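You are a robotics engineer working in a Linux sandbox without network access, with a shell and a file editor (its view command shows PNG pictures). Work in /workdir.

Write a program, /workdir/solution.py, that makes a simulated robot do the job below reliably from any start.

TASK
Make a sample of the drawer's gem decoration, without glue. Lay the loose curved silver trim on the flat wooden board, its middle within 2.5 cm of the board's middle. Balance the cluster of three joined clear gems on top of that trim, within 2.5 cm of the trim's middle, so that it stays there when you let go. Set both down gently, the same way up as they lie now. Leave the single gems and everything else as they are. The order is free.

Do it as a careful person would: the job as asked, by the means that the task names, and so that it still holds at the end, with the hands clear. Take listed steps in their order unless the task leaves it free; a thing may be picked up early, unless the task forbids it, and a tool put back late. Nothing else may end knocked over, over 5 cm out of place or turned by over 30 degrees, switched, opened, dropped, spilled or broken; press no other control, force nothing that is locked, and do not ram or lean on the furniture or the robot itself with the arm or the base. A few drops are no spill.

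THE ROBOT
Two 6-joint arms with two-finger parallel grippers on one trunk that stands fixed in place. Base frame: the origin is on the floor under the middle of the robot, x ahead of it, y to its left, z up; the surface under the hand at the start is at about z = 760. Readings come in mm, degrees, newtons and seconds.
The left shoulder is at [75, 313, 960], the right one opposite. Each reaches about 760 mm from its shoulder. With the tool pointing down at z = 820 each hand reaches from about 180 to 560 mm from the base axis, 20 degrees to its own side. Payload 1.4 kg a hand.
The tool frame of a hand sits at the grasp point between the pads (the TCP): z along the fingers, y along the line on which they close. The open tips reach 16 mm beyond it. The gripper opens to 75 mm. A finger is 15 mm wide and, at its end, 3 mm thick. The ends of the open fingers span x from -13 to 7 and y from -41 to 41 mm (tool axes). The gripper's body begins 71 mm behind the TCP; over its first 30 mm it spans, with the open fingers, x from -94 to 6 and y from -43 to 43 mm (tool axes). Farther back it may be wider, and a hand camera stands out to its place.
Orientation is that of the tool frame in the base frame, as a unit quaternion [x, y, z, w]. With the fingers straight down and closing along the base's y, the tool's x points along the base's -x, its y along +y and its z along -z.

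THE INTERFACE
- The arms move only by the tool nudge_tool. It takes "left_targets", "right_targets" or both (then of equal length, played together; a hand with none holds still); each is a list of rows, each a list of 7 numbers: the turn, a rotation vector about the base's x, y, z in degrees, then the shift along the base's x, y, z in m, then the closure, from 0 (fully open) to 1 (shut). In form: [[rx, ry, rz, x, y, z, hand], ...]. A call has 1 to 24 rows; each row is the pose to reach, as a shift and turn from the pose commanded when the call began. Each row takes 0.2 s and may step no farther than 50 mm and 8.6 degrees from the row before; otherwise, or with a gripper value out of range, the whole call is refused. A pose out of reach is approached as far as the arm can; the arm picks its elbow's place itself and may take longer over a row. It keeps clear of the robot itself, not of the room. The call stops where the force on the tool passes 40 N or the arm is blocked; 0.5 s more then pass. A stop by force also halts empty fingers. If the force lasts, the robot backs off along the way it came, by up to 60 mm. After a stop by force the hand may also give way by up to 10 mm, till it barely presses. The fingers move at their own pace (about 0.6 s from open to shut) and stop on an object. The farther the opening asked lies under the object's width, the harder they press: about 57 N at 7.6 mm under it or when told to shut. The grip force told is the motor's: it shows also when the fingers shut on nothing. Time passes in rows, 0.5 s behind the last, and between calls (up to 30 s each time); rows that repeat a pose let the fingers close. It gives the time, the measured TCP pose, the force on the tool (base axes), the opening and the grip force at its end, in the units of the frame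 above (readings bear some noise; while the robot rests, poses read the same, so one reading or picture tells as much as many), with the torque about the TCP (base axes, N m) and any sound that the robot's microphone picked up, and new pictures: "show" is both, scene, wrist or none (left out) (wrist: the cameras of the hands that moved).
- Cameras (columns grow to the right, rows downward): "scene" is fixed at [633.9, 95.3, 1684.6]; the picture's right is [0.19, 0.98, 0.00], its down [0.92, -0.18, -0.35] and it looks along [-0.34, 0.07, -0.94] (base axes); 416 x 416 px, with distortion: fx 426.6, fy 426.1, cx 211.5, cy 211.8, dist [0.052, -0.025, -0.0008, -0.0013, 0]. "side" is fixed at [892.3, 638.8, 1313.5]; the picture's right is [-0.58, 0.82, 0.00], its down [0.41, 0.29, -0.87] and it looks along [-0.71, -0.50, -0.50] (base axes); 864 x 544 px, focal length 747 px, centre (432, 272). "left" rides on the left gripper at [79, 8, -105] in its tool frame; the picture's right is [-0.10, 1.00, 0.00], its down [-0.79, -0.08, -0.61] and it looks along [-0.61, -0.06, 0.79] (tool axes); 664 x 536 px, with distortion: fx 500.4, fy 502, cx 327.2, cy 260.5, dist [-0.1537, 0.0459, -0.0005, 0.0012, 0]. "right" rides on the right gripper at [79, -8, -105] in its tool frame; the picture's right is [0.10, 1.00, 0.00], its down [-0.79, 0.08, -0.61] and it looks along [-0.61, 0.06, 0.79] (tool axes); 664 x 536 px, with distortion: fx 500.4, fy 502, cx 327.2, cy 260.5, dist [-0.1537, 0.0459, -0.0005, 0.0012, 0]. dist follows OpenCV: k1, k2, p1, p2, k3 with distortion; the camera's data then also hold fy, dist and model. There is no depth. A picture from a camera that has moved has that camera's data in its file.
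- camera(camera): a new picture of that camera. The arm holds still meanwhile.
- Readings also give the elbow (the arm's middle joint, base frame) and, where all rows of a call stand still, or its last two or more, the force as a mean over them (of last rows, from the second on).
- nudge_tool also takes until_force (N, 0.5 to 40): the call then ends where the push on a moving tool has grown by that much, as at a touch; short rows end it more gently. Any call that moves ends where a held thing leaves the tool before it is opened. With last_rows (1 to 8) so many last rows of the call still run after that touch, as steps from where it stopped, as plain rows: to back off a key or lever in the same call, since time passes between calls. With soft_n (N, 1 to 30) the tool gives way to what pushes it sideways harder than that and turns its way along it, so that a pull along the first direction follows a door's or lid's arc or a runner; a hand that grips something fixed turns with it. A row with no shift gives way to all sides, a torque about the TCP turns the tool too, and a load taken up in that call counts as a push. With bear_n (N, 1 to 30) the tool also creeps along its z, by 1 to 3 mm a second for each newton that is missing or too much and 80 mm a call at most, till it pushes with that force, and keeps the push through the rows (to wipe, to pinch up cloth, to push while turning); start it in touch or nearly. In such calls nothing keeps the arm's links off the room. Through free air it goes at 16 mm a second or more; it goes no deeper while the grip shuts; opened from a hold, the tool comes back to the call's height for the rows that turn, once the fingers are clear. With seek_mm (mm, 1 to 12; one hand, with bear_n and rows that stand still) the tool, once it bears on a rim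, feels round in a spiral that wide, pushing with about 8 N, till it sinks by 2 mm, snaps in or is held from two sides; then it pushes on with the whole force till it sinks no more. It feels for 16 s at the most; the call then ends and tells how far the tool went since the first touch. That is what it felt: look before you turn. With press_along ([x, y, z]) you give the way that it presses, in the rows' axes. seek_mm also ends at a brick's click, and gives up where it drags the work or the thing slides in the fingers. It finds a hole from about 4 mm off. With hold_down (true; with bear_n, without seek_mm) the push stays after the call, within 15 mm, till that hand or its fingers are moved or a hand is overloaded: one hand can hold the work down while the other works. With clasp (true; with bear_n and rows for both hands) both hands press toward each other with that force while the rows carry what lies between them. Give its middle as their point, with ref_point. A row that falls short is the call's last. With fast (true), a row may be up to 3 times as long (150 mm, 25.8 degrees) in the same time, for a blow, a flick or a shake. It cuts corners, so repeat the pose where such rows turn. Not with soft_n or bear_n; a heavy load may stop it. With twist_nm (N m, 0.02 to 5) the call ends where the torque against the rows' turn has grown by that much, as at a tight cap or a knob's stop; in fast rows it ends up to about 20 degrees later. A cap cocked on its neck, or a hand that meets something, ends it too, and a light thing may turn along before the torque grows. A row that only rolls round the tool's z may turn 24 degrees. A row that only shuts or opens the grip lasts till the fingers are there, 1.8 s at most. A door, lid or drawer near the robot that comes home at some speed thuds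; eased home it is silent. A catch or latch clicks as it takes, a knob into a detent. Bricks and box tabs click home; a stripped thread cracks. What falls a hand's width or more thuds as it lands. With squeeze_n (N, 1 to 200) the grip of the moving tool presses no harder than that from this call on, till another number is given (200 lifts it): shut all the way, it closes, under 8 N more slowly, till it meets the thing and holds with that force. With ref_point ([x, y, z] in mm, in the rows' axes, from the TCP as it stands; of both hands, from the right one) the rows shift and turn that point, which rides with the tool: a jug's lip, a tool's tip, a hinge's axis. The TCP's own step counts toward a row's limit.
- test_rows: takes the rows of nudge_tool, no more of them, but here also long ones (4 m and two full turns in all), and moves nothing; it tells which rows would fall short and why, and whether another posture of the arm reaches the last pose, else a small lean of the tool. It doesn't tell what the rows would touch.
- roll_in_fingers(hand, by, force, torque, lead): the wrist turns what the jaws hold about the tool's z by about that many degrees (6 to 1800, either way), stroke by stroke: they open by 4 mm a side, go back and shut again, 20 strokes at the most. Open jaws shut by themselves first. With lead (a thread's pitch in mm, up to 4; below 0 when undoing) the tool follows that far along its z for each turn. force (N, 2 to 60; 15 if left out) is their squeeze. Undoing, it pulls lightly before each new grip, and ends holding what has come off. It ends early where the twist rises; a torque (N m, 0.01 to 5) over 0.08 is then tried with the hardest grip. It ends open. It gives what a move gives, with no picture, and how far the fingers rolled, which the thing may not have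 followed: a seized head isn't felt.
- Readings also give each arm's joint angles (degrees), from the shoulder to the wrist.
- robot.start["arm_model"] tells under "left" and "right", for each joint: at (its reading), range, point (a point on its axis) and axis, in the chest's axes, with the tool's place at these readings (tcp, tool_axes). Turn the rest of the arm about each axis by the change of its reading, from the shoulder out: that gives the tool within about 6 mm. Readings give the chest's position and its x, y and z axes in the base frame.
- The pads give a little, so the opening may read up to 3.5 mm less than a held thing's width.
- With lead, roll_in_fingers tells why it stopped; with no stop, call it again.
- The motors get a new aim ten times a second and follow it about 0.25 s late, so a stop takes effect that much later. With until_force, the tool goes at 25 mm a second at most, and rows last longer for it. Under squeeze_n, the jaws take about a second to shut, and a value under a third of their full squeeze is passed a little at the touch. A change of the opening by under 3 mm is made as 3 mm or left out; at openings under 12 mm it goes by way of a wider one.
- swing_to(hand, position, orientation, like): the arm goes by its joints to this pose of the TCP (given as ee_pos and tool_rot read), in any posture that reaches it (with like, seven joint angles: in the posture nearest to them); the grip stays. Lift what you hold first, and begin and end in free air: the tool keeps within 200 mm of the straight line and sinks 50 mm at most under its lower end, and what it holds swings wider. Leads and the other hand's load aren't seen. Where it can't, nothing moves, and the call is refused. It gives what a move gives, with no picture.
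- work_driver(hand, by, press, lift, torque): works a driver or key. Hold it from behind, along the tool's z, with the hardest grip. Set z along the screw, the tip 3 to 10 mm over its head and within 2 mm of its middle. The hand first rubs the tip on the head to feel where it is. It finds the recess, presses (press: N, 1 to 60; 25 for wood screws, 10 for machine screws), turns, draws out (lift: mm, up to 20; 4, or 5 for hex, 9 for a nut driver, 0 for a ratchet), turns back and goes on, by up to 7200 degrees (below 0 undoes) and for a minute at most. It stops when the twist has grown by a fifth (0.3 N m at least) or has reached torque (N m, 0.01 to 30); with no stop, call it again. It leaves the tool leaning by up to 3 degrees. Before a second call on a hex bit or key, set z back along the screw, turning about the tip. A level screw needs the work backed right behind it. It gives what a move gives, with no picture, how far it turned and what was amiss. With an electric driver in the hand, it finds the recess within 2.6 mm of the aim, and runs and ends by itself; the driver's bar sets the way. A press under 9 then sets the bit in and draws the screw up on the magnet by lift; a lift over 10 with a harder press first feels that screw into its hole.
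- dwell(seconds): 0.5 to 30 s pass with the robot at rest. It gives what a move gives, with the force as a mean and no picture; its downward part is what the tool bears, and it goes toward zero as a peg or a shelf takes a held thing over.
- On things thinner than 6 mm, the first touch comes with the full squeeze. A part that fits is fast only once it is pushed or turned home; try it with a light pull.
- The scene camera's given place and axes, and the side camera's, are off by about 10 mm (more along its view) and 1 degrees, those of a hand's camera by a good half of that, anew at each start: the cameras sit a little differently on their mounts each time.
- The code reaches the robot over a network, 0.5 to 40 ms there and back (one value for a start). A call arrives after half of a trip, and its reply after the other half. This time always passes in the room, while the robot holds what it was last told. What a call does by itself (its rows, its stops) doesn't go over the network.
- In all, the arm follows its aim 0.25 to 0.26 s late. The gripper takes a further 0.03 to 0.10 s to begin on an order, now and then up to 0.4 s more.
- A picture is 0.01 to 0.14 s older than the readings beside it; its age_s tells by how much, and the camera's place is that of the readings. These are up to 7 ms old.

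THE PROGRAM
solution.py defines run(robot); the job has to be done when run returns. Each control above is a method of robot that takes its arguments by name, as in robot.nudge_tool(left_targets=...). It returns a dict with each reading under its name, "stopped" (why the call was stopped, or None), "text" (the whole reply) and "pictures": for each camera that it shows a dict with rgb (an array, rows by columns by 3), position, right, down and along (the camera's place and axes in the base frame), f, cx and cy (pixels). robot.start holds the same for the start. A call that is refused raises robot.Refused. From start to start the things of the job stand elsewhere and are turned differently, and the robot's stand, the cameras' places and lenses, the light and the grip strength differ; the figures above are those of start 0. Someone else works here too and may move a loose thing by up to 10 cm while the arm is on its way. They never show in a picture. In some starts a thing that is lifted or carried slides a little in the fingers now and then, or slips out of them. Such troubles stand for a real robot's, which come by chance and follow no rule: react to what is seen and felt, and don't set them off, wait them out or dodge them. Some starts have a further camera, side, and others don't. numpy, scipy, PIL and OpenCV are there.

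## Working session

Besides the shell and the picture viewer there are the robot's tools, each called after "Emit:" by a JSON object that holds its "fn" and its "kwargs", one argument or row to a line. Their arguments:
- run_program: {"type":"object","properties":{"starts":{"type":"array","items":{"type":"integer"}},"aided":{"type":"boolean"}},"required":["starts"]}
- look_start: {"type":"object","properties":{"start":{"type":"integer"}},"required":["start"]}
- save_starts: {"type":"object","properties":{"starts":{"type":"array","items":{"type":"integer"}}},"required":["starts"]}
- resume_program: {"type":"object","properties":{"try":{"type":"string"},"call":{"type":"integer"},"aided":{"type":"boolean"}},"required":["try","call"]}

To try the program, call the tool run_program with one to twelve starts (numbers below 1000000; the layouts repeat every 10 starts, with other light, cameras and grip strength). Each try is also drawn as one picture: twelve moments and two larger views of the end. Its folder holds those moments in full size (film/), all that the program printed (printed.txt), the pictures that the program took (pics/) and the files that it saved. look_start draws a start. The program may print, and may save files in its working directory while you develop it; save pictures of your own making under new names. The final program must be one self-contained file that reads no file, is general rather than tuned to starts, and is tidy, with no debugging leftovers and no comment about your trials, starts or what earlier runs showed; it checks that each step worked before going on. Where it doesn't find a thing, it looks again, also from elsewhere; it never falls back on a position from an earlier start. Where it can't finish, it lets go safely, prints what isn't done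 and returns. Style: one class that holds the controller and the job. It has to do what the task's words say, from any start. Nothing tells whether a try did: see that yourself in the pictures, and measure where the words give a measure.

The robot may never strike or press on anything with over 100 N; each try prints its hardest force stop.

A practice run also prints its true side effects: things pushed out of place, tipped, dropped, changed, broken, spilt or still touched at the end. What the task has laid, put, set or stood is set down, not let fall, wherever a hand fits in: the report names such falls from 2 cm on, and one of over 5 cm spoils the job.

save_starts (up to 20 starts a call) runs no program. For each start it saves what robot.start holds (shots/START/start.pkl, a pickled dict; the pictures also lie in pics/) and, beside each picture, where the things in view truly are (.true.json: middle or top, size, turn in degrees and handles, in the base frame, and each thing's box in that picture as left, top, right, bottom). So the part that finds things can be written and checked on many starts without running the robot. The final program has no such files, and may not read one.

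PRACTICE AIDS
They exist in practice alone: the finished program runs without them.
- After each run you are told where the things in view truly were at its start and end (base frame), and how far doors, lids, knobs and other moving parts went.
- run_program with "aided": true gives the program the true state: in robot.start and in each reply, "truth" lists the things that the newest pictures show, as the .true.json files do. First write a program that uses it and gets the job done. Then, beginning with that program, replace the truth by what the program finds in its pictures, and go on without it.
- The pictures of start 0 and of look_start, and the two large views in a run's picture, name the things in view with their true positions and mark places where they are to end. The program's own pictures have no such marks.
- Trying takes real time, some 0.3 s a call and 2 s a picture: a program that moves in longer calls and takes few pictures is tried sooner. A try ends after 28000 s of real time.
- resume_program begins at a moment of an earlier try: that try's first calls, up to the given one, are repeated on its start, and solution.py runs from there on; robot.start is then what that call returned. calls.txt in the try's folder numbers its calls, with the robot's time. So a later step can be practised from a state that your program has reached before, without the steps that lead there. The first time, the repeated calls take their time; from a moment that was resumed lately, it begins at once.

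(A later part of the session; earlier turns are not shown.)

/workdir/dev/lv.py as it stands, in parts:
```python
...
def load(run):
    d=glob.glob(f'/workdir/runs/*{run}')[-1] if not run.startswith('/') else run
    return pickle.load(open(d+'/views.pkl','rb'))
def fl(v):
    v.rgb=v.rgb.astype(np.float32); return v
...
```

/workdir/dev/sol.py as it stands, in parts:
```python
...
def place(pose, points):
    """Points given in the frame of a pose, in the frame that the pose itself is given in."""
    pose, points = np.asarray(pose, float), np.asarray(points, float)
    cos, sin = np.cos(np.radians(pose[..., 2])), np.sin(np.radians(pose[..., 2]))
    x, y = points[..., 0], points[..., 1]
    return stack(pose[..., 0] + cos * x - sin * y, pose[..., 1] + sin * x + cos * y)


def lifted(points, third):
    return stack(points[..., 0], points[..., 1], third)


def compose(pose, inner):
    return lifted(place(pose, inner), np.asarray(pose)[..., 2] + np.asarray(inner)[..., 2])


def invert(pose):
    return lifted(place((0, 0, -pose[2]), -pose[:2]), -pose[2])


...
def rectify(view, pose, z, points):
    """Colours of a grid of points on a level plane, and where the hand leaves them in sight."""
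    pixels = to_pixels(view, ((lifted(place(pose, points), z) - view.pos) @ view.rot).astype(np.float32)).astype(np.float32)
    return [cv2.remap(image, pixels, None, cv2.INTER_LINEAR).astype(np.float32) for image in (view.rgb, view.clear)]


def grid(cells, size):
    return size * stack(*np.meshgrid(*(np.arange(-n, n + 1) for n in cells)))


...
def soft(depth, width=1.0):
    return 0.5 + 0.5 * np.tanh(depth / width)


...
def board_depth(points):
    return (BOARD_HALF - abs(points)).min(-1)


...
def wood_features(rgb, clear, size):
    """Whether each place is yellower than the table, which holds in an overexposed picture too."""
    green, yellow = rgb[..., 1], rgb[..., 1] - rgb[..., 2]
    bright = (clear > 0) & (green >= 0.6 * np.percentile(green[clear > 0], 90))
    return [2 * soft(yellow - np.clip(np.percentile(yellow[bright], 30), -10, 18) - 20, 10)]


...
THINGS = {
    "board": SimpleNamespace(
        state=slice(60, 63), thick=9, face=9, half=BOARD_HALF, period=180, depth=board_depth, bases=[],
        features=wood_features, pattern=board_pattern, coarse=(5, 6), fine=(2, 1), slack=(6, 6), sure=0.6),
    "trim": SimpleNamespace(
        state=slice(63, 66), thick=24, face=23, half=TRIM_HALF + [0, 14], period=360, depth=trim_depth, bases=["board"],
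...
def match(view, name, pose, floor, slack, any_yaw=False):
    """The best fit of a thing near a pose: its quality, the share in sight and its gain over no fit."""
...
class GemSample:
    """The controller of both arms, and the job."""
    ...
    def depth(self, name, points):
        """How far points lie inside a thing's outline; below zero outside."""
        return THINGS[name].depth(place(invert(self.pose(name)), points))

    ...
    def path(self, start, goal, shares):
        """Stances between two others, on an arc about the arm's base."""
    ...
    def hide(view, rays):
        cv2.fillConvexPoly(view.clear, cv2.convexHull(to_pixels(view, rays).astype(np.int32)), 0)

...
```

```bash
cd /workdir && sed -n 700,1000p dev/sol.py; cat dev/debug.py
```

```text
        self.survey()

    def calibrate(self):
        """Look at the board with the wrist turned several ways, to learn the errors of the arm.

        The views are used twice: loosely at first, so that no one of them can mislead, and then in full.
        """
        arm, views = self.arm, []
        for swing, lean in ((-70, 10), (-30, -10), (0, 20), (35, -5), (70, 15)):
            self.move(self.viewpoint(arm, "board", 310, self.bearing(arm, self.pose("board")) + swing, lean)[0])
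            view = self.look()
            if self.locate(view, "board"):
                views.append(view)
        if len(views) < 3:
            raise self.lost("board")
        self.learn_mount(view, noise=0.5)
        arm.calibrated = True
        for view in views:
            self.loosen(np.inf)
            view.pos, view.rot = true_camera(view, self.state[arm.state])
            self.locate(view, "board")

    # Planning.

    def strain(self, arm, stances):
        """The cost of stances: a stretched arm, a hand near the tall things or near the robot."""
        pos, rot, angles, miss = self.readings_for(arm, stances)
        corners = pos[..., None, :] + HAND_CORNERS @ back(rot)
        cost = np.maximum(50 - angles[..., 2], 0) ** 2 / 130 + np.maximum(corners[..., 0].max(-1) - FREE_X, 0) / 8
        return np.where((miss < 1) & (angles[..., 2] > 26) & (pos[..., 0] > 190), cost, np.inf)

    @staticmethod
    def grip_stances(name, poses, floor, grasps, leans):
        hands = compose(poses, grasps)
        z = floor + THINGS[name].grip + 2 * np.cos(np.radians(leans)) + 5 * np.sin(np.radians(leans))
        return stack(hands[..., 0], hands[..., 1], z, hands[..., 2], leans, 0)

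    def grip_costs(self, arm, name, poses, floor, grasps, leans):
        """The cost of having the thing in hand at these poses, with room for the fingers."""
        stances = self.grip_stances(name, poses, floor, grasps, leans)
        costs = self.strain(arm, stances) + self.strain(arm, raised(stances, 30)) / 4
        reach = THINGS[name].opening / 2
        fingers = place(stances[..., None, [0, 1, 3]], [(x, y) for x in (-6, 6, 22) for y in (-reach - 4, reach + 4)])
        for other in THINGS:
            if other != name and self.top(other) > floor + THINGS[name].grip + 2:
                costs = costs + np.maximum(self.depth(other, fingers).max(-1) + 4, 0) ** 2 / 4
        return costs

    def seat_costs(self, arm, name, grasps, leans):
        """The thing's possible poses on its base, and their costs; the hand is best in line with the base."""
        base = THINGS[name].bases[-1]
        pose, seat = self.pose(base), THINGS[name].seat
        yaws = pose[2] + np.arange(0, 360, 15)
        seats = lifted(place(lifted(pose, yaws if name == "trim" else pose[2]), seat), yaws)
        askew = np.sin(np.radians(yaws + grasps[..., 2] - pose[2])) ** 2
        return seats, self.grip_costs(arm, name, seats, self.top(base), grasps, leans) + 6 * askew

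    def free_spots(self, name):
        """Poses on the table, no nearer to its edge than the things lie, with room all round."""
        corners = np.array([(-1, -1), (-1, 1), (1, -1), (1, 1)])
        edge = min(place(self.pose(other), corners * THINGS[other].half)[:, 0].min() for other in THINGS)
        spots = lifted(grid((4, 5), 30).reshape(-1, 2) + [410, 0], self.pose(name)[2])
        outlines = place(spots[:, None], grid((2, 1), 1).reshape(-1, 2) * THINGS[name].half / [2, 1])
        free = outlines[..., 0].min(1) > edge
        for other in THINGS.keys() - {name}:
            free &= self.depth(other, outlines).max(1) < -25
        return spots[free]

    def plan(self, name):
        """The arm, grasp and lean to take a thing with, and a spot where to hand it over, if need be."""
        thing = THINGS[name]
        grasps, (leans, lean_costs) = thing.grasps[:, None, None], np.array([*thing.leans.items()], float).T[..., None]
        awkward = lean_costs + (np.linalg.norm(grasps[..., :2], axis=-1) / 20) ** 2
        picks, puts, options = {}, {}, []
        for arm in self.arms:
            bother = awkward + 0.5 * (arm is not self.arm) + (not arm.calibrated)
            picks[arm.side] = self.grip_costs(arm, name, self.pose(name), self.floors[name], grasps, leans) + bother
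            puts[arm.side] = self.seat_costs(arm, name, grasps, leans)[1].min(-1, keepdims=True)
            options.append((picks[arm.side] + puts[arm.side], arm, [None]))
        spots = self.free_spots(name)
        if min(costs.min() for costs, _, _ in options) > 8 and len(spots):
            stops = {arm.side: self.grip_costs(arm, name, spots, TABLE, grasps, leans) for arm in self.arms}
            for arm, other in (self.arms, self.arms[::-1]):
                onward = (stops[other.side] + puts[other.side] + awkward).min((0, 1))
                options.append((picks[arm.side] + stops[arm.side] + onward + 5, arm, spots))
        costs, arm, spots = min(options, key=lambda option: option[0].min())
        if np.isinf(costs.min()):
            raise LookupError(f"the {name} or its place is out of reach")
        grasp, lean, spot = np.unravel_index(costs.argmin(), costs.shape)
        return SimpleNamespace(name=name, arm=arm, grasp=thing.grasps[grasp], lean=leans[lean, 0], spot=spots[spot])

    # Handling.

    def shift_of(self, name, earlier):
        """How far a thing's outline is now believed to lie from an earlier pose."""
        off = self.pose(name) - earlier
        return np.hypot(*off[:2]) + abs(np.radians(wrap(off[2], THINGS[name].period))) * THINGS[name].half[0]

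    def holds(self):
        return abs(self.width() - THINGS[self.held.name].span) < 7

    def pick(self, plan):
        """Take the thing up; it tells whether it did, or found that it needs another plan."""
        name, thing = plan.name, THINGS[plan.name]

        def grip():
            return self.grip_stances(name, self.pose(name), self.floors[name], plan.grasp, plan.lean)

        for close in (False, True):
            earlier = self.pose(name)
            if close:
                self.arm.opening = thing.opening
                self.move(raised(grip(), self.top(name) + 22 - grip()[2]), (4, 6))
            else:
                self.move(self.viewpoint(self.arm, name, 230, grip()[3])[0])
            if not self.locate(self.look(), name, share=0.8 if name == 'cluster' else 0.3 if close else 0.6):
                raise self.lost(name)
            if self.shift_of(name, earlier) > (12 if close else 25):
                return False
        self.unsure.add(name)
        if thing.grip:
            self.move(raised(grip(), 10), (3, 5))
            self.move(grip(), (2.5, 2.5))
        else:
            self.touch_down(grip())
        self.set_fingers(0, squeeze_n=thing.squeeze)
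        self.held = plan
        plan.height = self.stance()[2] - self.floors[name]
        if not self.holds():
            raise RuntimeError(f"the fingers have not shut on the {name}")
        return True

    def look_past_load(self):
        """Check how the held thing lies in the fingers, and give the view with that thing left out."""
        view, held, thing = self.look(), self.held, THINGS[self.held.name]
        if not self.holds():
            raise RuntimeError(f"the {held.name} has left the fingers")
        hand, floor = self.stance()[[0, 1, 3]], self.stance()[2] - held.height
        if held.name == "cluster":
            fit = match(view, held.name, compose(hand, invert(held.grasp)), floor, (5, 5))
            if fit.quality > thing.sure and fit.share > 0.4:
                held.grasp = compose(invert(fit.pose), hand)
        points = grid((25, 12), 3).reshape(-1, 2)
        outline = place(compose(hand, invert(held.grasp)), points[thing.depth(points) > -4])
        self.hide(view, (lifted(outline, floor + np.array([[0], [thing.thick]])).reshape(-1, 3) - view.pos) @ view.rot)
        return view

    def carry(self, goal):
        """Carry the held thing to above a stance, never much higher than what it passes over."""
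        low = max(self.top("board"), self.floors[self.held.name]) + self.held.height + 14
        high = max(low, goal[2] + 15)
        self.rise(low)
        way = self.path(self.stance(), goal, np.linspace(0, 1, 100))
        if high > low + 5:
            for room, z in ((62, low), (38, high)):
                stop = way[np.argmax(self.depth("trim", way) > -room)]
                self.move(raised(stop, z - stop[2]), (8, 6))
            self.look_past_load()
        self.move(raised(goal, high - goal[2]), (4, 6))

    def put(self):
        """Set the held thing down on its base, or on the spot for handing it over."""
        held, base = self.held, THINGS[self.held.name].bases[-1]

        def goal():
            pose, floor = held.spot, TABLE
            if pose is None:
                seats, costs = self.seat_costs(self.arm, held.name, held.grasp, held.lean)
                if np.isinf(costs.min()):
                    raise RuntimeError(f"the {base} has moved out of this arm's reach")
                turns = wrap(seats[:, 2] + held.grasp[2] - self.stance()[3])
                pose, floor = seats[(costs + abs(turns) / 150).argmin()], self.top(base)
            hand = compose(pose, held.grasp)
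            return np.r_[hand[:2], floor + held.height, hand[2], held.lean, 0]

        for _ in range(4):
            earlier = self.pose(base)
            self.carry(goal())
            if held.spot is None and not self.locate(self.look_past_load(), base, share=0.2):
                raise self.lost(base)
            if self.shift_of(base, earlier) < 12:
                self.touch_down(goal())
                self.let_go()
                return
        raise RuntimeError(f"the {base} does not stay in place")

    def let_go(self):
        """Open the fingers and leave upward; the thing is believed to lie where the hand had it."""
        held, self.held = self.held, None
        pose = compose(self.stance()[[0, 1, 3]], invert(held.grasp))
        self.believe(held.name, pose, self.floor_under(held.name, pose))
        self.unsure.add(held.name)
        self.set_fingers(OPEN)
        self.rise(TRAVEL_Z)

    def recover(self):
        """After a trouble, put down what is still held and lift the hand clear."""
        if self.held and self.holds():
            now = self.stance()
            floor = self.floor_under(self.held.name, now)
            if now[2] > floor + self.held.height + 3:
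                try:
                    self.touch_down(raised(now, floor + self.held.height - now[2]))
                except RuntimeError as trouble:
                    print(f"While putting the {self.held.name} down: {trouble}.")
        if self.held:
            self.let_go()
        elif self.arm:
            self.rise(TRAVEL_Z)
            self.arm.opening = OPEN

    # The job.

    def seated(self, name):
        base = THINGS[name].bases[-1]
        upper, lower = (place(self.pose(other), TRIM_MIDDLE * (other == "trim")) for other in (name, base))
        return name not in self.unsure and self.lies_on(name, base) and np.linalg.norm(upper - lower) < THINGS[name].tolerance

    def transfer(self, name):
        """Try once to bring a thing to its place, or on its way there."""
        for _ in range(5):
            plan = self.plan(name)
            self.use(plan.arm)
            if not plan.arm.calibrated:
                self.calibrate()
            elif self.pick(plan):
                self.put()
                return
            else:
                self.recover()

    def work(self):
        """Look at what has been handled or missed, and take up the next step that is not done."""
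        for _ in range(14):
            try:
                self.survey()
                for name in THINGS:
                    if name in self.unsure:
                        self.inspect(name)
                        self.unsure.remove(name)
                left = [name for name in ("trim", "cluster") if not self.seated(name)]
                if not left:
                    return
                self.transfer(left[0])
            except (RuntimeError, self.robot.Refused) as trouble:
                print(f"Trouble: {trouble}; looking again.")
                self.recover()

    def run(self):
        try:
            self.work()
        except (LookupError, RuntimeError, self.robot.Refused) as trouble:
            print(f"Giving up: {trouble}.")
        try:
            self.recover()
            if self.arm:
                self.move(self.arm.ready)
        except (RuntimeError, self.robot.Refused) as trouble:
            print(f"The hand could not be drawn back: {trouble}.")
        for name in ("trim", "cluster"):
            base = THINGS[name].bases[-1]
            print(f"Done: the {name} lies on the {base}." if self.seated(name) else f"Not done: the {name} is not in its place on the {base}.")


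def run(robot):
    GemSample(robot).run()


# ---------------- dev wrapper ----------------
import pickle as _pk, time as _tm, sys as _sys
np.set_printoptions(precision=1, suppress=True, linewidth=200)
_LOG=[]; _V=[]; _f=open('trace.txt','w'); _T={}
def _p(*a): print(*a,file=_f,flush=True)
def _wrap(name,fmt):
    orig=getattr(GemSample,name)
    def w(self,*a,**k):
        t0=_tm.process_time()
        try: r=orig(self,*a,**k)
        except Exception as e:
            _p('  !!',name,repr(e)[:200]); raise
        s=fmt(self,r,a,k)
        if s: _p(s,'[%.1fs]'%(_tm.process_time()-t0) if _tm.process_time()-t0>1 else '')
        return r
    setattr(GemSample,name,w)
def _truth(name):
    t=_T.get(dict(board='trial board',trim='silver trim',cluster='gem cluster')[name])
    if not t: return ''
    p=np.array([*t['centre'][:2],t['yaw']],float)
    p=dict(board=p,trim=compose(p+[0,0,90],(0,-7,0)),cluster=compose(p+[0,0,180],(0,-2.9,0)))[name]
    return p,t['centre'][2],t.get('tilt')
_n=[0]
def _send(s,r,a,k):
    _n[0]+=1
    for t in s.reply.get('truth') or []: _T[t['name']]=t
    side=s.arm.side
    return f"  c{_n[0]} t={s.reply['clock']} {side[0]} rows={len(a[0])} d={np.array(a[0][-1][3:])*1000} st={s.stance()} w={s.width()} g={s.reply[side+'_gripper_force']} F={s.reply[side+'_ft_force']} q3={s.reading(side)[0][2]}"+(' REACH' if 'out of reach' in s.reply['text'] else '')+(' SOUND '+str(s.reply.get('sound')) if 'sound' in s.reply['text'] else '')
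_wrap('send',_send)
def _look(s,r,a,k):
    _V.append(dict(view=SimpleNamespace(**{**vars(r),'rgb':r.rgb.astype('uint8'),'clear':r.clear.copy(),'arm':SimpleNamespace(**{**vars(r.arm),'pictures':None})}),state=s.state.copy(),floors=dict(s.floors),truth={n:_truth(n) for n in THINGS},stance=s.stance(),width=s.width(),held=s.held and (s.held.name,s.held.grasp,s.held.height),call=_n[0]))
    return f'LOOK {len(_V)-1}'
_wrap('look',_look)
def _loc(s,r,a,k):
    n=a[1]; t=_truth(n); e=''
    if t and n in s.floors:
        d=s.pose(n)-t[0]; d[2]=wrap(d[2],THINGS[n].period); e=f'err={d} z={t[1]} tilt={t[2]}'
        b=_truth('board')
        if n!='board' and b and 'board' in s.floors:
            bp=s.pose('board'); bt=b[0].copy(); bt[2]=bp[2]+wrap(bt[2]-bp[2],180)
            d=compose(invert(t[0]),compose(bt,compose(invert(bp),s.pose(n)))); d[2]=wrap(d[2],THINGS[n].period); e+=f' REL={d}'
    return f' locate {n} {r} pose={s.pose(n)} floor={s.floors.get(n)} {e}'
_wrap('locate',_loc)
_wrap('learn_from',lambda s,r,a,k: f'   learn {a[1]} unmoved={r}')
_wrap('locate_on_trim',lambda s,r,a,k: f'   on trim {r}')
_wrap('plan',lambda s,r,a,k: f'PLAN {r.name} {r.arm.side} grasp={r.grasp} lean={r.lean} spot={r.spot}')
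_wrap('touch_down',lambda s,r,a,k: f' touched goal={a[0]} off={s.stance()-a[0]}')
_wrap('move',lambda s,r,a,k: f' moved goal={a[0]} off={s.stance()-a[0]}')
_wrap('pick',lambda s,r,a,k: f'PICKED {r} w={s.width()}')
_wrap('put',lambda s,r,a,k: 'PUT')
_wrap('look_past_load',lambda s,r,a,k: f' inhand grasp={s.held.grasp} truth={_truth(s.held.name)} stance={s.stance()}')
_wrap('calibrate',lambda s,r,a,k: f'CALIBRATED {s.state[s.arm.state][:24]}')
_m=match
def match(view,name,pose,floor,slack,any_yaw=False):
    r=_m(view,name,pose,floor,slack,any_yaw); _p(f'     match {name} {"any" if any_yaw else "fine"} fl={floor:.0f} -> {r.pose} q={r.quality:.2f} share={r.share:.2f}'); return r
def run(robot):
    for t in robot.start.get('truth') or []: _T[t['name']]=t
    g=GemSample(robot)
    try: g.run()
    finally: _pk.dump(_V,open('views.pkl','wb')); _p('cpu',_tm.process_time())
```

```bash
cd /workdir && ls runs | tail -15 && grep -n -E "LOOK|match trim|locate trim|learn trim|PLAN|PICK|PUT|!!" runs/011_start26/trace.txt | cut -c1-220 | head -80
```

```text
010_start36
010_start37
010_start38
010_start39
011_start26
011_start29
011_start31
011_start33
011_start35
011_start36
011_start40
011_start42
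011_start44
011_start47
012_start47
9:LOOK 0 
13:     match trim any fl=760 -> [521.8 -66.2   0. ] q=0.63 share=1.00
14:     match trim fine fl=760 -> [521.8 -66.2  -2. ] q=0.73 share=1.00
15:   learn trim unmoved=False 
16: locate trim True pose=[521.8 -66.2  -2. ] floor=760.0 err=[  1.8 -10.2  -2. ] z=772.0 tilt=0 [5.9s]
30:LOOK 1 
35:PLAN trim right grasp=[0. 0. 0.] lean=20.0 spot=None [3.3s]
45:LOOK 2 
54:LOOK 3 
63:LOOK 4 
72:LOOK 5 
81:LOOK 6 
113:PLAN trim right grasp=[0. 0. 0.] lean=20.0 spot=None [4.3s]
118:LOOK 7 
119:     match trim fine fl=760 -> [522.7 -56.4  -0.6] q=0.77 share=1.00
120:     match trim any fl=760 -> [524.1 -56.5   0. ] q=0.61 share=1.00
121:     match trim fine fl=760 -> [522.9 -55.9   0. ] q=0.77 share=1.00
122:   learn trim unmoved=True 
123: locate trim True pose=[522.6 -56.2  -0.6] floor=760.0 err=[ 2.6 -0.2 -0.6] z=772.0 tilt=0 REL=[-1.1 -1.6 -1.2] [3.6s]
127:LOOK 8 
128:     match trim fine fl=760 -> [517.8 -61.   -3.6] q=0.03 share=0.82
129:     match trim any fl=760 -> [ 496.6 -100.4  176. ] q=0.47 share=0.57
130:     match trim fine fl=760 -> [ 496.6 -101.6  179. ] q=0.55 share=0.56
131:   learn trim unmoved=False 
132: locate trim True pose=[ 496.6 -101.6  179. ] floor=760.0 err=[-72.6  11.4 178. ] z=772.0 tilt=0 REL=[-76.6  11.7 177.4] [4.2s]
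133:PICKED False w=66.1 [8.2s]
136:PLAN trim right grasp=[  0.   0. 180.] lean=15.0 spot=None [3.5s]
140:LOOK 9 
141:     match trim fine fl=760 -> [497.8 -99.9 177. ] q=0.31 share=1.00
142:     match trim any fl=760 -> [ 572. -112.    0.] q=0.66 share=1.00
143:     match trim fine fl=760 -> [ 572.6 -112.6    1. ] q=0.78 share=1.00
144:   learn trim unmoved=True 
145: locate trim True pose=[ 571.1 -112.5  181. ] floor=760.0 err=[   2.     0.5 -180. ] z=772.0 tilt=0 REL=[ -1.   -1.5 179.4] [4.0s]
146:PICKED False w=74.9 [4.1s]
147:PLAN trim right grasp=[ 18.    1.1 187.1] lean=20.0 spot=None [3.1s]
151:LOOK 10 
152:     match trim fine fl=760 -> [ 569.9 -110.1  181. ] q=0.43 share=1.00
153:     match trim any fl=760 -> [ 568.5 -112.5    0. ] q=0.59 share=1.00
154:     match trim fine fl=760 -> [ 569.7 -113.1    2. ] q=0.79 share=1.00
155:   learn trim unmoved=True 
156: locate trim True pose=[ 570.3 -112.8  181.5] floor=760.0 err=[   1.2    0.2 -179.5] z=772.0 tilt=0 REL=[ -1.7  -1.6 179.9] [4.7s]
162:LOOK 11 
163:     match trim fine fl=760 -> [ 570.8 -108.   181.5] q=0.40 share=0.99
164:     match trim any fl=760 -> [ 570.3 -110.2    0. ] q=0.58 share=1.00
165:     match trim fine fl=760 -> [ 570.9 -109.6    1. ] q=0.76 share=1.00
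166:   learn trim unmoved=True 
167: locate trim True pose=[ 570.3 -111.5  181.4] floor=760.0 err=[   1.2    1.5 -179.6] z=772.0 tilt=0 REL=[ -2.1  -0.8 179.7] [4.7s]
174:PICKED True w=26.2 [10.0s]
182:LOOK 12 
203:PUT [1.9s]
207:LOOK 13 
213:     match trim fine fl=769 -> [372.7 123.2 -82.2] q=0.34 share=1.00
214:     match trim any fl=769 -> [374.3 123.8 104. ] q=0.61 share=1.00
215:     match trim fine fl=769 -> [374.8 124.  105. ] q=0.75 share=1.00
216:   learn trim unmoved=True 
217: locate trim True pose=[374.9 124.  -75.1] floor=769.0 err=[   0.1    1.3 -179.1] z=781.0 tilt=0 REL=[   1.    -0.4 -180. ] [4.7s]
218:PLAN cluster right grasp=[ -3.   -1.7 300. ] lean=0.0 spot=None 
223:LOOK 14 
233:LOOK 15 
251:PICKED True w=35.7 [3.6s]
260:LOOK 16 
266:LOOK 17 
269:     match trim fine fl=769 -> [369.7 124.6 -71. ] q=0.36 share=0.56
270:     match trim any fl=769 -> [372.2 124.1 104. ] q=0.56 share=0.37
271:     match trim fine fl=769 -> [373.2 125.  105. ] q=0.75 share=0.38
272:   learn trim unmoved=True 
273: locate trim True pose=[374.5 124.2 -75. ] floor=769.0 err=[  -0.3    1.5 -179. ] z=781.0 tilt=0 REL=[   1.1   -0.2 -180. ] [4.8s]
288:PUT [6.8s]
293:LOOK 18 
299:     match trim fine fl=769 -> [369.9 122.5 -79. ] q=0.24 share=1.00
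300:     match trim any fl=769 -> [374.4 124.3 104. ] q=0.46 share=1.00
301:     match trim fine fl=769 -> [374.6 123.8 105. ] q=0.58 share=1.00
302:   learn trim unmoved=True 
303: locate trim True pose=[374.5 124.1 -75. ] floor=769.0 err=[   0.7    1.4 -179. ] z=781.0 tilt=0 REL=[   0.6   -1.2 -180. ] [4.6s]
312:LOOK 19 
318:     match trim fine fl=769 -> [369.9 122.8 -82. ] q=0.25 share=1.00
319:     match trim any fl=769 -> [374.5 124.1 104. ] q=0.43 share=1.00
320:     match trim fine fl=769 -> [373.9 123.9 105. ] q=0.54 share=1.00
321:   learn trim unmoved=True 
322: locate trim True pose=[374.4 124.  -75. ] floor=769.0 err=[   0.6    1.3 -179. ] z=781.0 tilt=0 REL=[   0.6   -1.1 -180. ] [4.8s]
```

```bash
cd /workdir && cat dev/lv.py dev/a9.py dev/tr.sh; cat dev/tdet.py dev/rep.py
```

```text
import sys,pickle,numpy as np,cv2
sys.path.insert(0,'/workdir/dev')
from sol import *
import glob
def load(run):
    d=glob.glob(f'/workdir/runs/*{run}')[-1] if not run.startswith('/') else run
    return pickle.load(open(d+'/views.pkl','rb'))
def fl(v):
    v.rgb=v.rgb.astype(np.float32); return v
def sheet(V,idx,name='/tmp/s.png',cols=3,scale=1.0,mask=False):
    ims=[]
    for i in idx:
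        im=V[i]['view'].rgb.astype(np.uint8).copy()
        if mask: im[V[i]['view'].clear==0]//=2
        cv2.putText(im,str(i),(5,25),0,0.8,(255,0,0),2)
        ims.append(cv2.resize(im,None,fx=scale,fy=scale,interpolation=cv2.INTER_AREA))
    while len(ims)%cols: ims.append(0*ims[0])
    cv2.imwrite(name,np.vstack([np.hstack(ims[i:i+cols]) for i in range(0,len(ims),cols)])[...,::-1])
if __name__=='__main__':
    V=load(sys.argv[1]); sheet(V,[int(a) for a in sys.argv[2].split(',')],cols=int(sys.argv[3]) if len(sys.argv)>3 else 3,scale=float(sys.argv[4]) if len(sys.argv)>4 else 1)
from lv import *
P=[]
for a in sys.argv[2:]:
    run,idx=a.split(':'); V=load(run); name=sys.argv[1]
    for i in map(int,idx.split(',')):
        v=fl(V[i]['view']); nx=V[min(i+1,len(V)-1)]; pose=nx['state'][THINGS[name].state]; floor=nx['floors'][name]
        size=0.5; pts=grid((190,90),size) if name!='board' else grid((260,160),size)
        rgb,clear=rectify(v,pose,floor+THINGS[name].face,pts)
        rgb[abs(THINGS[name].depth(pts))<0.3]=(255,0,0); rgb[clear==0]*=0.6
        rgb=rgb.astype('u1').copy(); cv2.putText(rgb,f'{run}:{i}',(3,14),0,0.5,(0,0,255),1)
        P.append(rgb)
while len(P)%4: P.append(0*P[0])
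cv2.imwrite('/tmp/s.png',np.vstack([np.hstack(P[i:i+4]) for i in range(0,len(P),4)])[...,::-1])
#!/bin/bash
# tr.sh RUN  : compact trace
grep -v '^  c\|match\| moved\|unmoved=True' /workdir/runs/*$1/trace.txt | sed 's/\[[0-9.]*s\]//; s/ z=.*tilt=[0-9]*//; s/floor=/f=/; s/  */ /g; s/\[ /[/g; s/^ locate//' | awk '/^LOOK/{printf "\nL%s",$2;next} /^(PLAN|PICK|PUT|CAL| touched| !!)/{printf "\n%s",$0;next} {printf " |%s",$0}' | cut -c1-${2:-330}
import sys; sys.path.insert(0,'dev')
from det import load
import sol,pickle,time
from sol import *
cv2.setNumThreads(1)
V=load(); name=sys.argv[1]; out=[]
for v in V[::int(sys.argv[2])]:
    v.focal,v.centre,v.dist=np.float32(v.focal),np.float32(v.centre),np.float32(v.dist); v.rgb=v.rgb.astype(np.float32)
    t=v.truth[name]; per=THINGS[name].period
    t0=time.time(); r=match(v,name,np.array([410.,30,0]),760,(220,320),True); f=match(v,name,r.pose,760,THINGS[name].slack); dt=time.time()-t0
    e=compose(invert(t),f.pose); e[2]=wrap(e[2],per); tv=match(v,name,t,760,(3,3))
    out.append((v.tag,f.pose,f.quality,f.share,r.quality,e,tv.quality,tv.share,np.linalg.norm(np.r_[t[:2],770]-v.pos),dt)); v.rgb=None
pickle.dump(out,open(f'dev/res_{name}.pkl','wb'))
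import pickle,sys,numpy as np
np.set_printoptions(precision=2,suppress=True,linewidth=170)
for name in sys.argv[1:]:
    R=pickle.load(open(f'dev/res_{name}.pkl','rb'))
    hit=[r for r in R if np.hypot(*r[5][:2])<20]; miss=[r for r in R if np.hypot(*r[5][:2])>=20]
    print(name,'time',np.mean([r[-1] for r in R]),'hits',len(hit),'miss',len(miss))
    h=[r for r in hit if r[3]>.85]
    print(' hit(vis>.85)',len(h),'score pct',np.percentile([r[2] for r in h],[0,5,25,50,95]),'coarse',np.percentile([r[4] for r in h],[0,5,25,50,95]),'err mean',np.mean([r[5] for r in h],0),'sd',np.std([r[5] for r in h],0))
    print(' low hits',[(r[0],round(r[2],2),round(r[3],2),round(r[8])) for r in sorted(h,key=lambda r:r[2])[:6]])
    print(' big err',[(r[0],r[5].round(0).tolist(),round(r[2],2),round(r[3],2),round(r[8])) for r in hit if (np.hypot(*r[5][:2])>6 or abs(r[5][2])>6) and r[3]>.6])
    print(' false',[(r[0],r[1].round(0).tolist(),round(r[2],2),round(r[3],2),round(r[4],2)) for r in sorted([m for m in miss if m[3]>.5],key=lambda r:-r[2])[:7]])
    print(' false part',[(r[0],r[1].round(0).tolist(),round(r[2],2),round(r[3],2),round(r[4],2)) for r in sorted([m for m in miss if .2<m[3]<=.5],key=lambda r:-r[2])[:7]])
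    print(' missed visible',[(r[0],round(r[6],2),round(r[7],2),round(r[8])) for r in miss if r[7]>.8])
```

```bash
cd /workdir && for r in 011_start33 011_start36; do echo == $r; grep -n -B8 -A3 "locate board False" runs/$r/trace.txt | cut -c1-200; done; for r in runs/011_start*; do echo $r; grep -A3 "inhand" $r/trace.txt | grep "match board fine" | head -1| cut -c1-200; done
```

```text
== 011_start33
3-  c2 t=7.6 r rows=8 d=[ 11.5 -79.8  39.8] st=[ 282.  -127.7  963.5   -0.1    0.1   -0.4] w=75.0 g=0.0 F=[2.5, 2.1, 1.4] q3=94.3 
4- moved goal=[ 280. -130.  965.    0.    0.    0.] off=[ 2.   2.3 -1.5 -0.1  0.1 -0.4] 
5-  c3 t=8.9 r rows=3 d=[-1.9 -2.4  1.5] st=[ 278.9 -131.4  964.2    0.3   -0.2    0.2] w=75.0 g=0.1 F=[0.4, 0.9, 0.2] q3=95.3 
6- moved goal=[ 280. -130.  965.    0.    0.    0.] off=[-1.1 -1.4 -0.8  0.3 -0.2  0.2] 
7-  c4 t=10.3 r rows=1 d=[0. 0. 0.] st=[ 278.9 -131.4  964.2    0.3   -0.2    0.2] w=75.0 g=0.1 F=[1.2, 1.3, -0.9] q3=95.3 
8-LOOK 0 
9-     match board any fl=760 -> [245. -20.  90.] q=0.65 share=0.48
10-     match board fine fl=760 -> [243. -14.  92.] q=0.59 share=0.46
11: locate board False pose=[0. 0. 0.] floor=None  
12-     match trim any fl=760 -> [394.4 186.   88. ] q=0.58 share=0.10
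13-     match trim fine fl=760 -> [389.6 187.4  93. ] q=0.60 share=0.10
14- locate trim False pose=[0. 0. 0.] floor=None  [5.5s]
--
145-  c39 t=139.8 l rows=3 d=[-3.3  2.6 -8.4] st=[375.5 277.6 795.2  88.   15.4  -0.2] w=27.1 g=27.0 F=[0.1, 0.5, -0.3] q3=119.9 
146- moved goal=[375.8 276.1 793.3  87.7  15.    0. ] off=[-0.3  1.4  1.9  0.3  0.4 -0.2] 
147-  c40 t=141.2 l rows=1 d=[0. 0. 0.] st=[375.5 277.7 795.3  88.   15.4  -0.2] w=27.1 g=26.9 F=[0.2, -0.3, -0.2] q3=119.9 
148-LOOK 9 
149- inhand grasp=[0. 0. 0.] truth=(array([380. , 274.5,  86. ]), 797.0, 3) stance=[375.5 277.7 795.3  88.   15.4  -0.2] 
150-     match board fine fl=760 -> [371.6 272.3  87.7] q=0.42 share=0.36
151-     match board any fl=760 -> [279.8 321.4  96. ] q=0.85 share=0.47
152-     match board fine fl=760 -> [282.4 315.6  97. ] q=0.39 share=0.44
153: locate board False pose=[369.8 276.4  87.7] floor=760.0 err=[-5.2  1.4  0.7] z=764.0 tilt=0 
154-  !! put RuntimeError('the board is not where it was seen')
155-  c41 t=143.3 l rows=3 d=[ -0.  -0. -10.] st=[379.3 277.8 791.4  88.2  15.5  -0.9] w=27.1 g=27.2 F=[0.6, -0.8, 1.5] q3=120.2 
156-  c42 t=144.7 l rows=3 d=[-3.7 -0.1 -6.2] st=[375.5 277.6 784.3  88.1  15.4  -0.3] w=27.1 g=27.7 F=[0.3, 0.0, 1.3] q3=121.0 
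--
171-  c55 t=165.0 l rows=16 d=[-17.5   6.2  26.2] st=[356.9 280.6 861.8  42.    3.   -0.3] w=74.5 g=0.0 F=[-2.5, -1.2, -1.0] q3=112.1 
172-  c56 t=168.6 l rows=14 d=[-19.2   2.   19.3] st=[337.  283.1 883.2  -4.1  -9.9  -0.3] w=74.5 g=0.1 F=[-4.2, 0.6, -0.4] q3=98.2 
173- moved goal=[336.9 283.7 882.8  -4.4 -10.    0. ] off=[ 0.1 -0.6  0.3  0.3  0.1 -0.3] 
174-  c57 t=169.9 l rows=1 d=[0. 0. 0.] st=[337.1 283.1 883.2  -4.1  -9.9  -0.3] w=74.5 g=0.1 F=[-3.9, 1.4, -0.5] q3=98.2 
175-LOOK 10 
176-     match board fine fl=760 -> [371.7 274.3  86.7] q=0.89 share=0.81
177-     match board any fl=760 -> [369.8 276.4  84. ] q=0.88 share=0.81
178-     match board fine fl=760 -> [371.6 274.2  86. ] q=0.86 share=0.81
179: locate board False pose=[369.8 276.4  87.7] floor=760.0 err=[-5.2  1.4  0.7] z=764.0 tilt=0 
180-  c58 t=174.2 l rows=12 d=[-18.7 -31.5  66.3] st=[320.5 250.8 946.9  34.8 -10.2   0.4] w=74.5 g=0.0 F=[4.4, -0.5, 1.7] q3=95.9 
181- moved goal=[318.1 249.5 949.   35.6 -10.    0. ] off=[ 2.4  1.3 -2.1 -0.9 -0.2  0.4] 
182-  c59 t=175.6 l rows=1 d=[0. 0. 0.] st=[320.3 250.8 946.9  34.8 -10.3   0.4] w=74.5 g=0.2 F=[3.5, -1.2, 0.5] q3=95.9 
--
319-  c94 t=280.7 l rows=12 d=[-20.9  21.2  21.9] st=[423.3 -45.8 839.1   2.2   4.2   0.1] w=74.5 g=0.0 F=[4.6, -4.3, -1.5] q3=27.4 
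320-  c95 t=284.7 l rows=16 d=[-18.1  22.6  21.1] st=[408.3 -23.3 862.9 -43.5  10.   -0.5] w=74.5 g=0.0 F=[3.0, -2.7, -1.5] q3=58.0 
321- moved goal=[406.4 -24.1 861.6 -43.7  10.    0. ] off=[ 1.9  0.9  1.3  0.2 -0.  -0.5] 
322-  c96 t=286.1 l rows=1 d=[0. 0. 0.] st=[408.2 -23.3 863.  -43.6  10.   -0.5] w=74.5 g=0.0 F=[3.4, -2.3, 0.4] q3=58.0 
323-LOOK 20 
324-     match board fine fl=760 -> [376.5 277.5  87.5] q=0.00 share=0.00
325-     match board any fl=760 -> [281.5 302.5 162. ] q=0.00 share=0.10
326-     match board fine fl=760 -> [281.5 302.5 162. ] q=0.00 share=0.00
327: locate board False pose=[376.5 277.5  87.5] floor=760.0 err=[1.5 2.5 0.5] z=764.0 tilt=0 
328-     match trim fine fl=769 -> [380.2 277.1  85.7] q=0.00 share=0.00
329-     match trim any fl=769 -> [510.2 407.1 184. ] q=0.00 share=0.10
330-     match trim fine fl=760 -> [519.  424.6 184. ] q=0.00 share=0.00
--
398-PUT 
399-  c135 t=364.2 r rows=7 d=[-20.8 -18.7  52.4] st=[ 325.4 -136.1  882.2   32.3   -9.6    0. ] w=74.5 g=0.1 F=[0.8, 1.0, -2.1] q3=85.9 
400- moved goal=[ 326.  -141.3  880.9   31.8  -10.     0. ] off=[-0.6  5.1  1.3  0.5  0.4  0. ] 
401-  c136 t=365.5 r rows=1 d=[0. 0. 0.] st=[ 325.5 -136.1  882.3   32.3   -9.6    0. ] w=74.5 g=0.1 F=[-0.1, 0.3, -1.2] q3=85.8 
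402-LOOK 23 
403-     match board fine fl=760 -> [377.7 278.1  87.4] q=0.00 share=0.00
404-     match board any fl=760 -> [352.7 263.1   0. ] q=0.00 share=0.10
405-     match board fine fl=760 -> [352.7 263.1   0. ] q=0.00 share=0.00
406: locate board False pose=[377.7 278.1  87.4] floor=760.0 err=[2.7 3.1 0.4] z=764.0 tilt=0 
407-     match trim fine fl=769 -> [381.4 277.9  85.7] q=0.00 share=0.00
408-     match trim any fl=769 -> [355.4 407.9  16. ] q=0.00 share=0.10
409-     match trim fine fl=760 -> [358.1 431.5  16. ] q=0.00 share=0.00
== 011_start36
4-  c3 t=8.2 r rows=4 d=[-21.   16.6 -12.3] st=[ 280.6 -130.7  964.2    0.1   -0.5   -0.4] w=74.9 g=0.1 F=[2.6, 1.3, 0.4] q3=94.4 
5- moved goal=[ 280. -130.  965.    0.    0.    0.] off=[ 0.6 -0.7 -0.8  0.1 -0.5 -0.4] 
6-  c4 t=9.6 r rows=3 d=[-0.6  0.7  0.9] st=[ 280.1 -130.   964.8   -0.     0.    -0.2] w=74.9 g=0.1 F=[2.7, 0.9, 1.7] q3=94.7 
7- moved goal=[ 280. -130.  965.    0.    0.    0.] off=[ 0.1 -0.  -0.2 -0.   0.  -0.2] 
8-  c5 t=10.9 r rows=1 d=[0. 0. 0.] st=[ 279.9 -130.   964.8   -0.    -0.1   -0.2] w=74.9 g=0.0 F=[3.2, 1.8, 1.2] q3=94.7 
9-LOOK 0 
10-     match board any fl=760 -> [380. 110. 102.] q=1.09 share=0.45
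11-     match board fine fl=760 -> [382.  110.4 103. ] q=1.05 share=0.44
12: locate board False pose=[0. 0. 0.] floor=None  
13-     match trim any fl=760 -> [516.6 -63.6   0. ] q=0.58 share=1.00
14-     match trim fine fl=760 -> [515.4 -64.8  -2. ] q=0.67 share=1.00
15-   learn trim unmoved=False 
--
142-  c37 t=133.4 r rows=16 d=[-77.9  85.  -11.4] st=[392.9 123.5 795.1 105.5  20.   -0.2] w=27.4 g=26.5 F=[-3.4, -5.8, 0.2] q3=43.7 
143- moved goal=[390.4 123.3 793.  105.5  20.    0. ] off=[ 2.5  0.2  2.1  0.1  0.  -0.2] 
144-  c38 t=134.8 r rows=1 d=[0. 0. 0.] st=[392.8 123.5 795.1 105.5  20.   -0.2] w=27.4 g=26.6 F=[-4.3, -5.1, -0.4] q3=43.7 
145-LOOK 9 
146- inhand grasp=[0. 0. 0.] truth=(array([392.8, 120.7, 104. ]), 798.0, 0) stance=[392.8 123.5 795.1 105.5  20.   -0.2] 
147-     match board fine fl=760 -> [381.6 125.1 -74.5] q=0.56 share=0.31
148-     match board any fl=760 -> [254.6 136.7 150. ] q=0.80 share=0.48
149-     match board fine fl=760 -> [258.1 134.7 151. ] q=0.29 share=0.46
150: locate board False pose=[384.6 121.7 -74.5] floor=760.0 err=[ 2.6 -0.3  0.5] z=764.0 tilt=0 
151-  !! put RuntimeError('the board is not where it was seen')
152-  c39 t=137.1 r rows=3 d=[ -0.1   0.2 -10.1] st=[393.1 124.9 789.2 105.8  20.3  -0.3] w=27.4 g=26.2 F=[-0.9, -0.1, 1.9] q3=44.6 
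153-  c40 t=138.5 r rows=3 d=[-0.3 -1.3 -4.2] st=[391.5 123.1 781.9 105.6  19.9  -0. ] w=27.4 g=26.2 F=[5.6, 5.2, 1.0] q3=46.2 
--
163-  c48 t=149.3 r rows=3 d=[ 0.1 -0.2 11.2] st=[391.1 122.6 831.6 105.8  19.6   0.3] w=74.5 g=0.0 F=[-2.6, -3.3, -1.1] q3=34.4 
164-  c49 t=154.4 r rows=19 d=[-40.4 -50.1  39.2] st=[349.4  71.  872.2  52.8   5.1   0.3] w=74.5 g=0.1 F=[-4.0, -3.6, -2.0] q3=41.2 
165- moved goal=[351.6  69.5 870.9  52.4   5.    0. ] off=[-2.1  1.5  1.3  0.4  0.1  0.3] 
166-  c50 t=155.7 r rows=1 d=[0. 0. 0.] st=[349.4  71.1 872.3  52.8   5.1   0.3] w=74.5 g=0.1 F=[-3.4, -3.7, -1.2] q3=41.2 
167-LOOK 10 
168-     match board fine fl=760 -> [386.5 122.3 -74.5] q=0.85 share=0.87
169-     match board any fl=760 -> [389.6 121.7 102. ] q=0.86 share=0.88
170-     match board fine fl=760 -> [387.7 121.3 104. ] q=0.84 share=0.87
171: locate board False pose=[384.6 121.7 -74.5] floor=760.0 err=[ 2.6 -0.3  0.5] z=764.0 tilt=0 
172-  c51 t=160.7 r rows=16 d=[ 50.1 -67.4  44.9] st=[398.5   7.6 912.9  91.9   9.5   0.1] w=74.5 g=0.1 F=[-0.9, -0.2, -1.1] q3=52.6 
173- moved goal=[398.7   6.6 919.   92.4  10.    0. ] off=[-0.1  0.9 -6.1 -0.5 -0.5  0.1] 
174-  c52 t=162.0 r rows=1 d=[0. 0. 0.] st=[398.6   7.5 913.1  91.9   9.5   0.1] w=74.5 g=0.1 F=[2.7, 3.7, 0.1] q3=52.6 
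runs/011_start26
     match board fine fl=760 -> [381.5 117.6 -74.3] q=0.72 share=0.36
runs/011_start29
     match board fine fl=760 -> [328.6  68.6  81.4] q=0.93 share=0.37
runs/011_start31
     match board fine fl=760 -> [300.1 198.5  63.2] q=1.00 share=0.35
runs/011_start33
     match board fine fl=760 -> [371.6 272.3  87.7] q=0.42 share=0.36
runs/011_start35
     match board fine fl=760 -> [271.8 135.2  77.8] q=0.82 share=0.29
runs/011_start36
     match board fine fl=760 -> [381.6 125.1 -74.5] q=0.56 share=0.31
runs/011_start40
     match board fine fl=760 -> [349.1  79.3  79.3] q=0.95 share=0.28
runs/011_start42
     match board fine fl=760 -> [410.8 162.9  -8. ] q=0.82 share=0.32
runs/011_start44
     match board fine fl=760 -> [489.5 233.7   8. ] q=0.99 share=0.37
runs/011_start47
     match board fine fl=760 -> [283.6  94.2  89.9] q=0.94 share=0.35
```

```bash
cd /workdir/dev && cat > /tmp/b1.py <<'E'
import sys; sys.path.insert(0,'/workdir/dev')
from lv import *
ims=[]
for run,i in (('011_start33',9),('011_start36',9),('011_start26',12),('011_start31',9),('011_start44',9),('011_start47',9)):
    V=load(run)
    i=[k for k,v in enumerate(V) if v['held'] and v['held'][0]=='trim'][0]
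    ims.append(cv2.resize(V[i]['view'].rgb,None,fx=.7,fy=.7,interpolation=cv2.INTER_AREA))
cv2.imwrite('/tmp/s.png',np.vstack([np.hstack(ims[:3]),np.hstack(ims[3:])])[...,::-1])
E
python3 /tmp/b1.py
```

```text
(no output)
```

View /tmp/s.png

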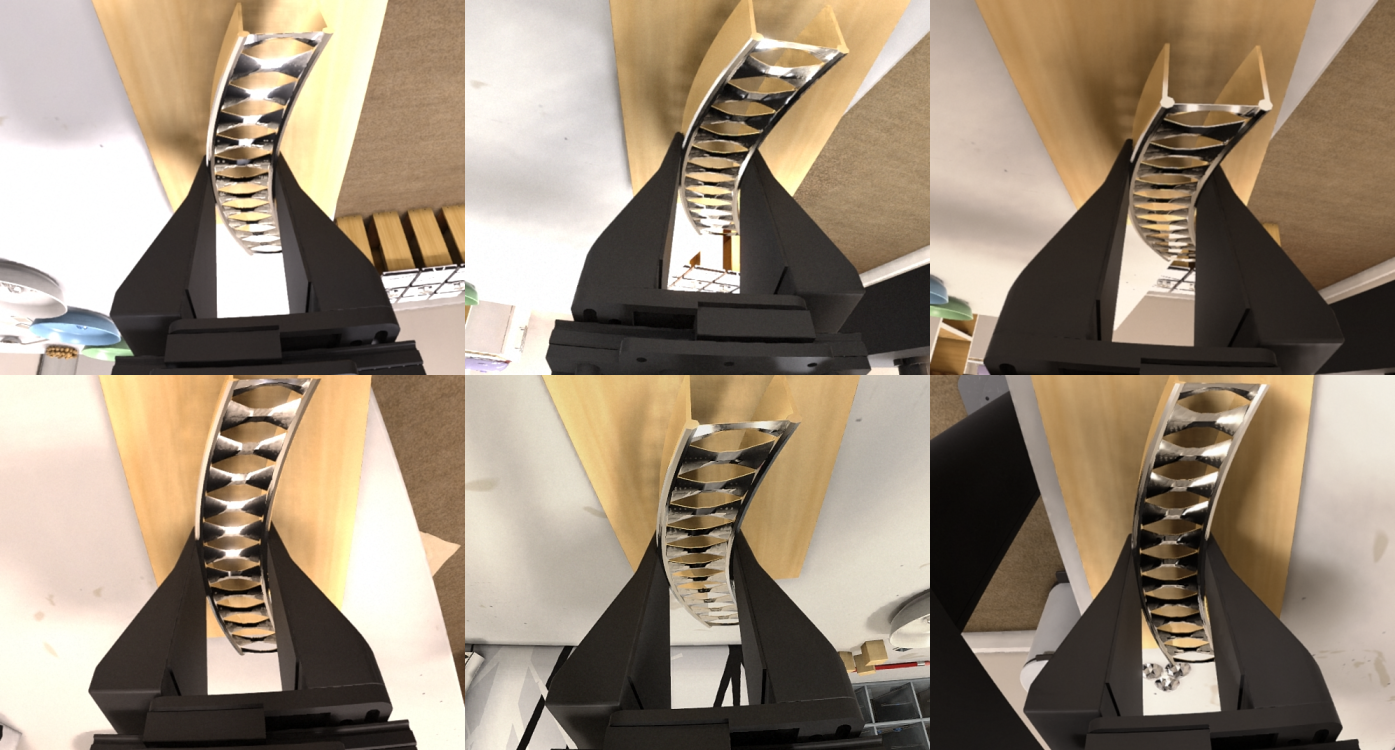

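```bash
cd /workdir/dev && cat > /tmp/b2.py <<'E'
import sys; sys.path.insert(0,'/workdir/dev')
from lv import *
import sol
cv2.setNumThreads(1)
def wf(lo,w):
    def f(rgb, clear, size):
        green, yellow = rgb[..., 1], rgb[..., 1] - rgb[..., 2]
        light = green / np.percentile(green[clear > 0], 90)
        table = np.percentile(yellow[(clear > 0) & (light > 0.6)], 30)
        return [2 * soft(yellow - np.clip(table, -10, 18) - 20, 10)*soft(light-lo,w)]
    return f
variants=[(-5,.1),(.45,.1),(.5,.08),(.55,.08),(.6,.08)]
import glob
res={v:[] for v in variants}
for d in sorted(glob.glob('/workdir/runs/011_*')):
    V=load(d)
    for i,e in enumerate(V):
        v=fl(e['view']); 
        if 'board' not in V[min(i+1,len(V)-1)]['floors']: continue
        pose=V[min(i+1,len(V)-1)]['state'][60:63]
        if e['held']:
            name,grasp,height=e['held']; thing=THINGS[name]; st=e['stance']; hand=st[[0,1,3]]; floor=st[2]-height
            points = grid((25, 12), 3).reshape(-1, 2)
            outline = place(compose(hand, invert(grasp)), points[thing.depth(points) > -4])
            GemSample.hide(v, (lifted(outline, floor + np.array([[0], [thing.thick]])).reshape(-1, 3) - v.pos) @ v.rot)
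        for var in variants:
            THINGS['board'].features=wf(*var)
            f=match(v,'board',pose,760,(5,5))
            if f.share>0.2: res[var].append((d[-2:],i,bool(e['held']),round(float(f.quality),2),round(float(f.share),2)))
        v.rgb=None
for var in variants:
    R=res[var]; print(var,len(R),np.percentile([r[3] for r in R],[0,2,5,25,50]).round(2)); print('   ',sorted(R,key=lambda r:r[3])[:7])
E
python3 /tmp/b2.py
```

```text
(-5, 0.1) 179 [0.42 0.57 0.74 0.89 0.96]
    [('33', 9, True, 0.42, 0.36), ('33', 13, False, 0.51, 0.96), ('35', 14, False, 0.51, 0.9), ('36', 9, True, 0.56, 0.31), ('33', 26, True, 0.58, 0.61), ('33', 1, False, 0.62, 0.86), ('33', 27, True, 0.62, 0.46)]
(0.45, 0.1) 179 [0.47 0.59 0.74 0.89 0.96]
    [('35', 14, False, 0.47, 0.9), ('33', 9, True, 0.48, 0.36), ('33', 13, False, 0.5, 0.96), ('36', 9, True, 0.53, 0.31), ('33', 1, False, 0.64, 0.86), ('33', 26, True, 0.66, 0.62), ('33', 27, True, 0.68, 0.46)]
(0.5, 0.08) 179 [0.46 0.61 0.74 0.89 0.97]
    [('35', 14, False, 0.46, 0.9), ('33', 13, False, 0.5, 0.96), ('36', 9, True, 0.51, 0.31), ('33', 9, True, 0.55, 0.36), ('33', 1, False, 0.65, 0.86), ('26', 12, True, 0.71, 0.36), ('29', 5, False, 0.71, 0.34)]
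(0.55, 0.08) 179 [0.42 0.65 0.75 0.88 0.96]
    [('35', 14, False, 0.42, 0.9), ('33', 13, False, 0.49, 0.96), ('36', 9, True, 0.52, 0.31), ('33', 1, False, 0.65, 0.86), ('42', 17, True, 0.65, 0.32), ('33', 9, True, 0.67, 0.36), ('26', 12, True, 0.7, 0.36)]
(0.6, 0.08) 179 [0.36 0.61 0.69 0.85 0.94]
    [('35', 14, False, 0.36, 0.9), ('33', 13, False, 0.49, 0.96), ('36', 9, True, 0.56, 0.31), ('42', 17, True, 0.56, 0.32), ('33', 1, False, 0.65, 0.86), ('26', 19, False, 0.67, 0.99), ('31', 17, False, 0.67, 1.0)]
```

```bash
cd /workdir/dev && cat > /tmp/b3.py <<'E'
import sys; sys.path.insert(0,'/workdir/dev')
from lv import *
rows=[]
for run,i in (('011_start33',13),('011_start35',14),('011_start36',9),('011_start33',9),('011_start33',1)):
    V=load(run); v=fl(V[i]['view']); pose=V[i+1]['state'][60:63]
    pts=grid((130,85),1); rgb,clear=rectify(v,pose,769,pts)
    f=wood_features(rgb,clear,1)[0]*clear
    g=rgb[...,1]; y=g-rgb[...,2]
    a=rgb.copy(); a[abs(board_depth(pts))<.6]=(255,0,0)
    rows.append(np.hstack([cv2.resize(v.rgb,(212,171)),a,np.dstack([f*127]*3),np.dstack([np.clip(y*3,0,255)]*3)]))
    print(run,i,np.percentile(g[clear>0],[10,50,90]),np.percentile(y[clear>0],[10,30,50,90]))
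cv2.imwrite('/tmp/s.png',np.vstack(rows)[...,::-1].astype('u1'))
E
python3 /tmp/b3.py
```

```text
011_start33 13 [107.47304687 167.12890625 206.60273438] [-7.53515625 -3.56816406  5.69140625 44.75117187]
011_start35 14 [ 72.425      167.9375     237.27519531] [-0.29296875  4.09023437 16.61230469 54.7328125 ]
011_start36 9 [ 96.125      163.28320312 230.8703125 ] [ 2.00332031  7.39375    31.72851562 56.01171875]
011_start33 9 [121.10429688 184.98046875 254.94140625] [-1.34375   13.2453125 28.90625   56.61875  ]
011_start33 1 [115.84140625 254.62890625 255.        ] [ 0.          8.05644531 25.44140625 57.6875    ]
```

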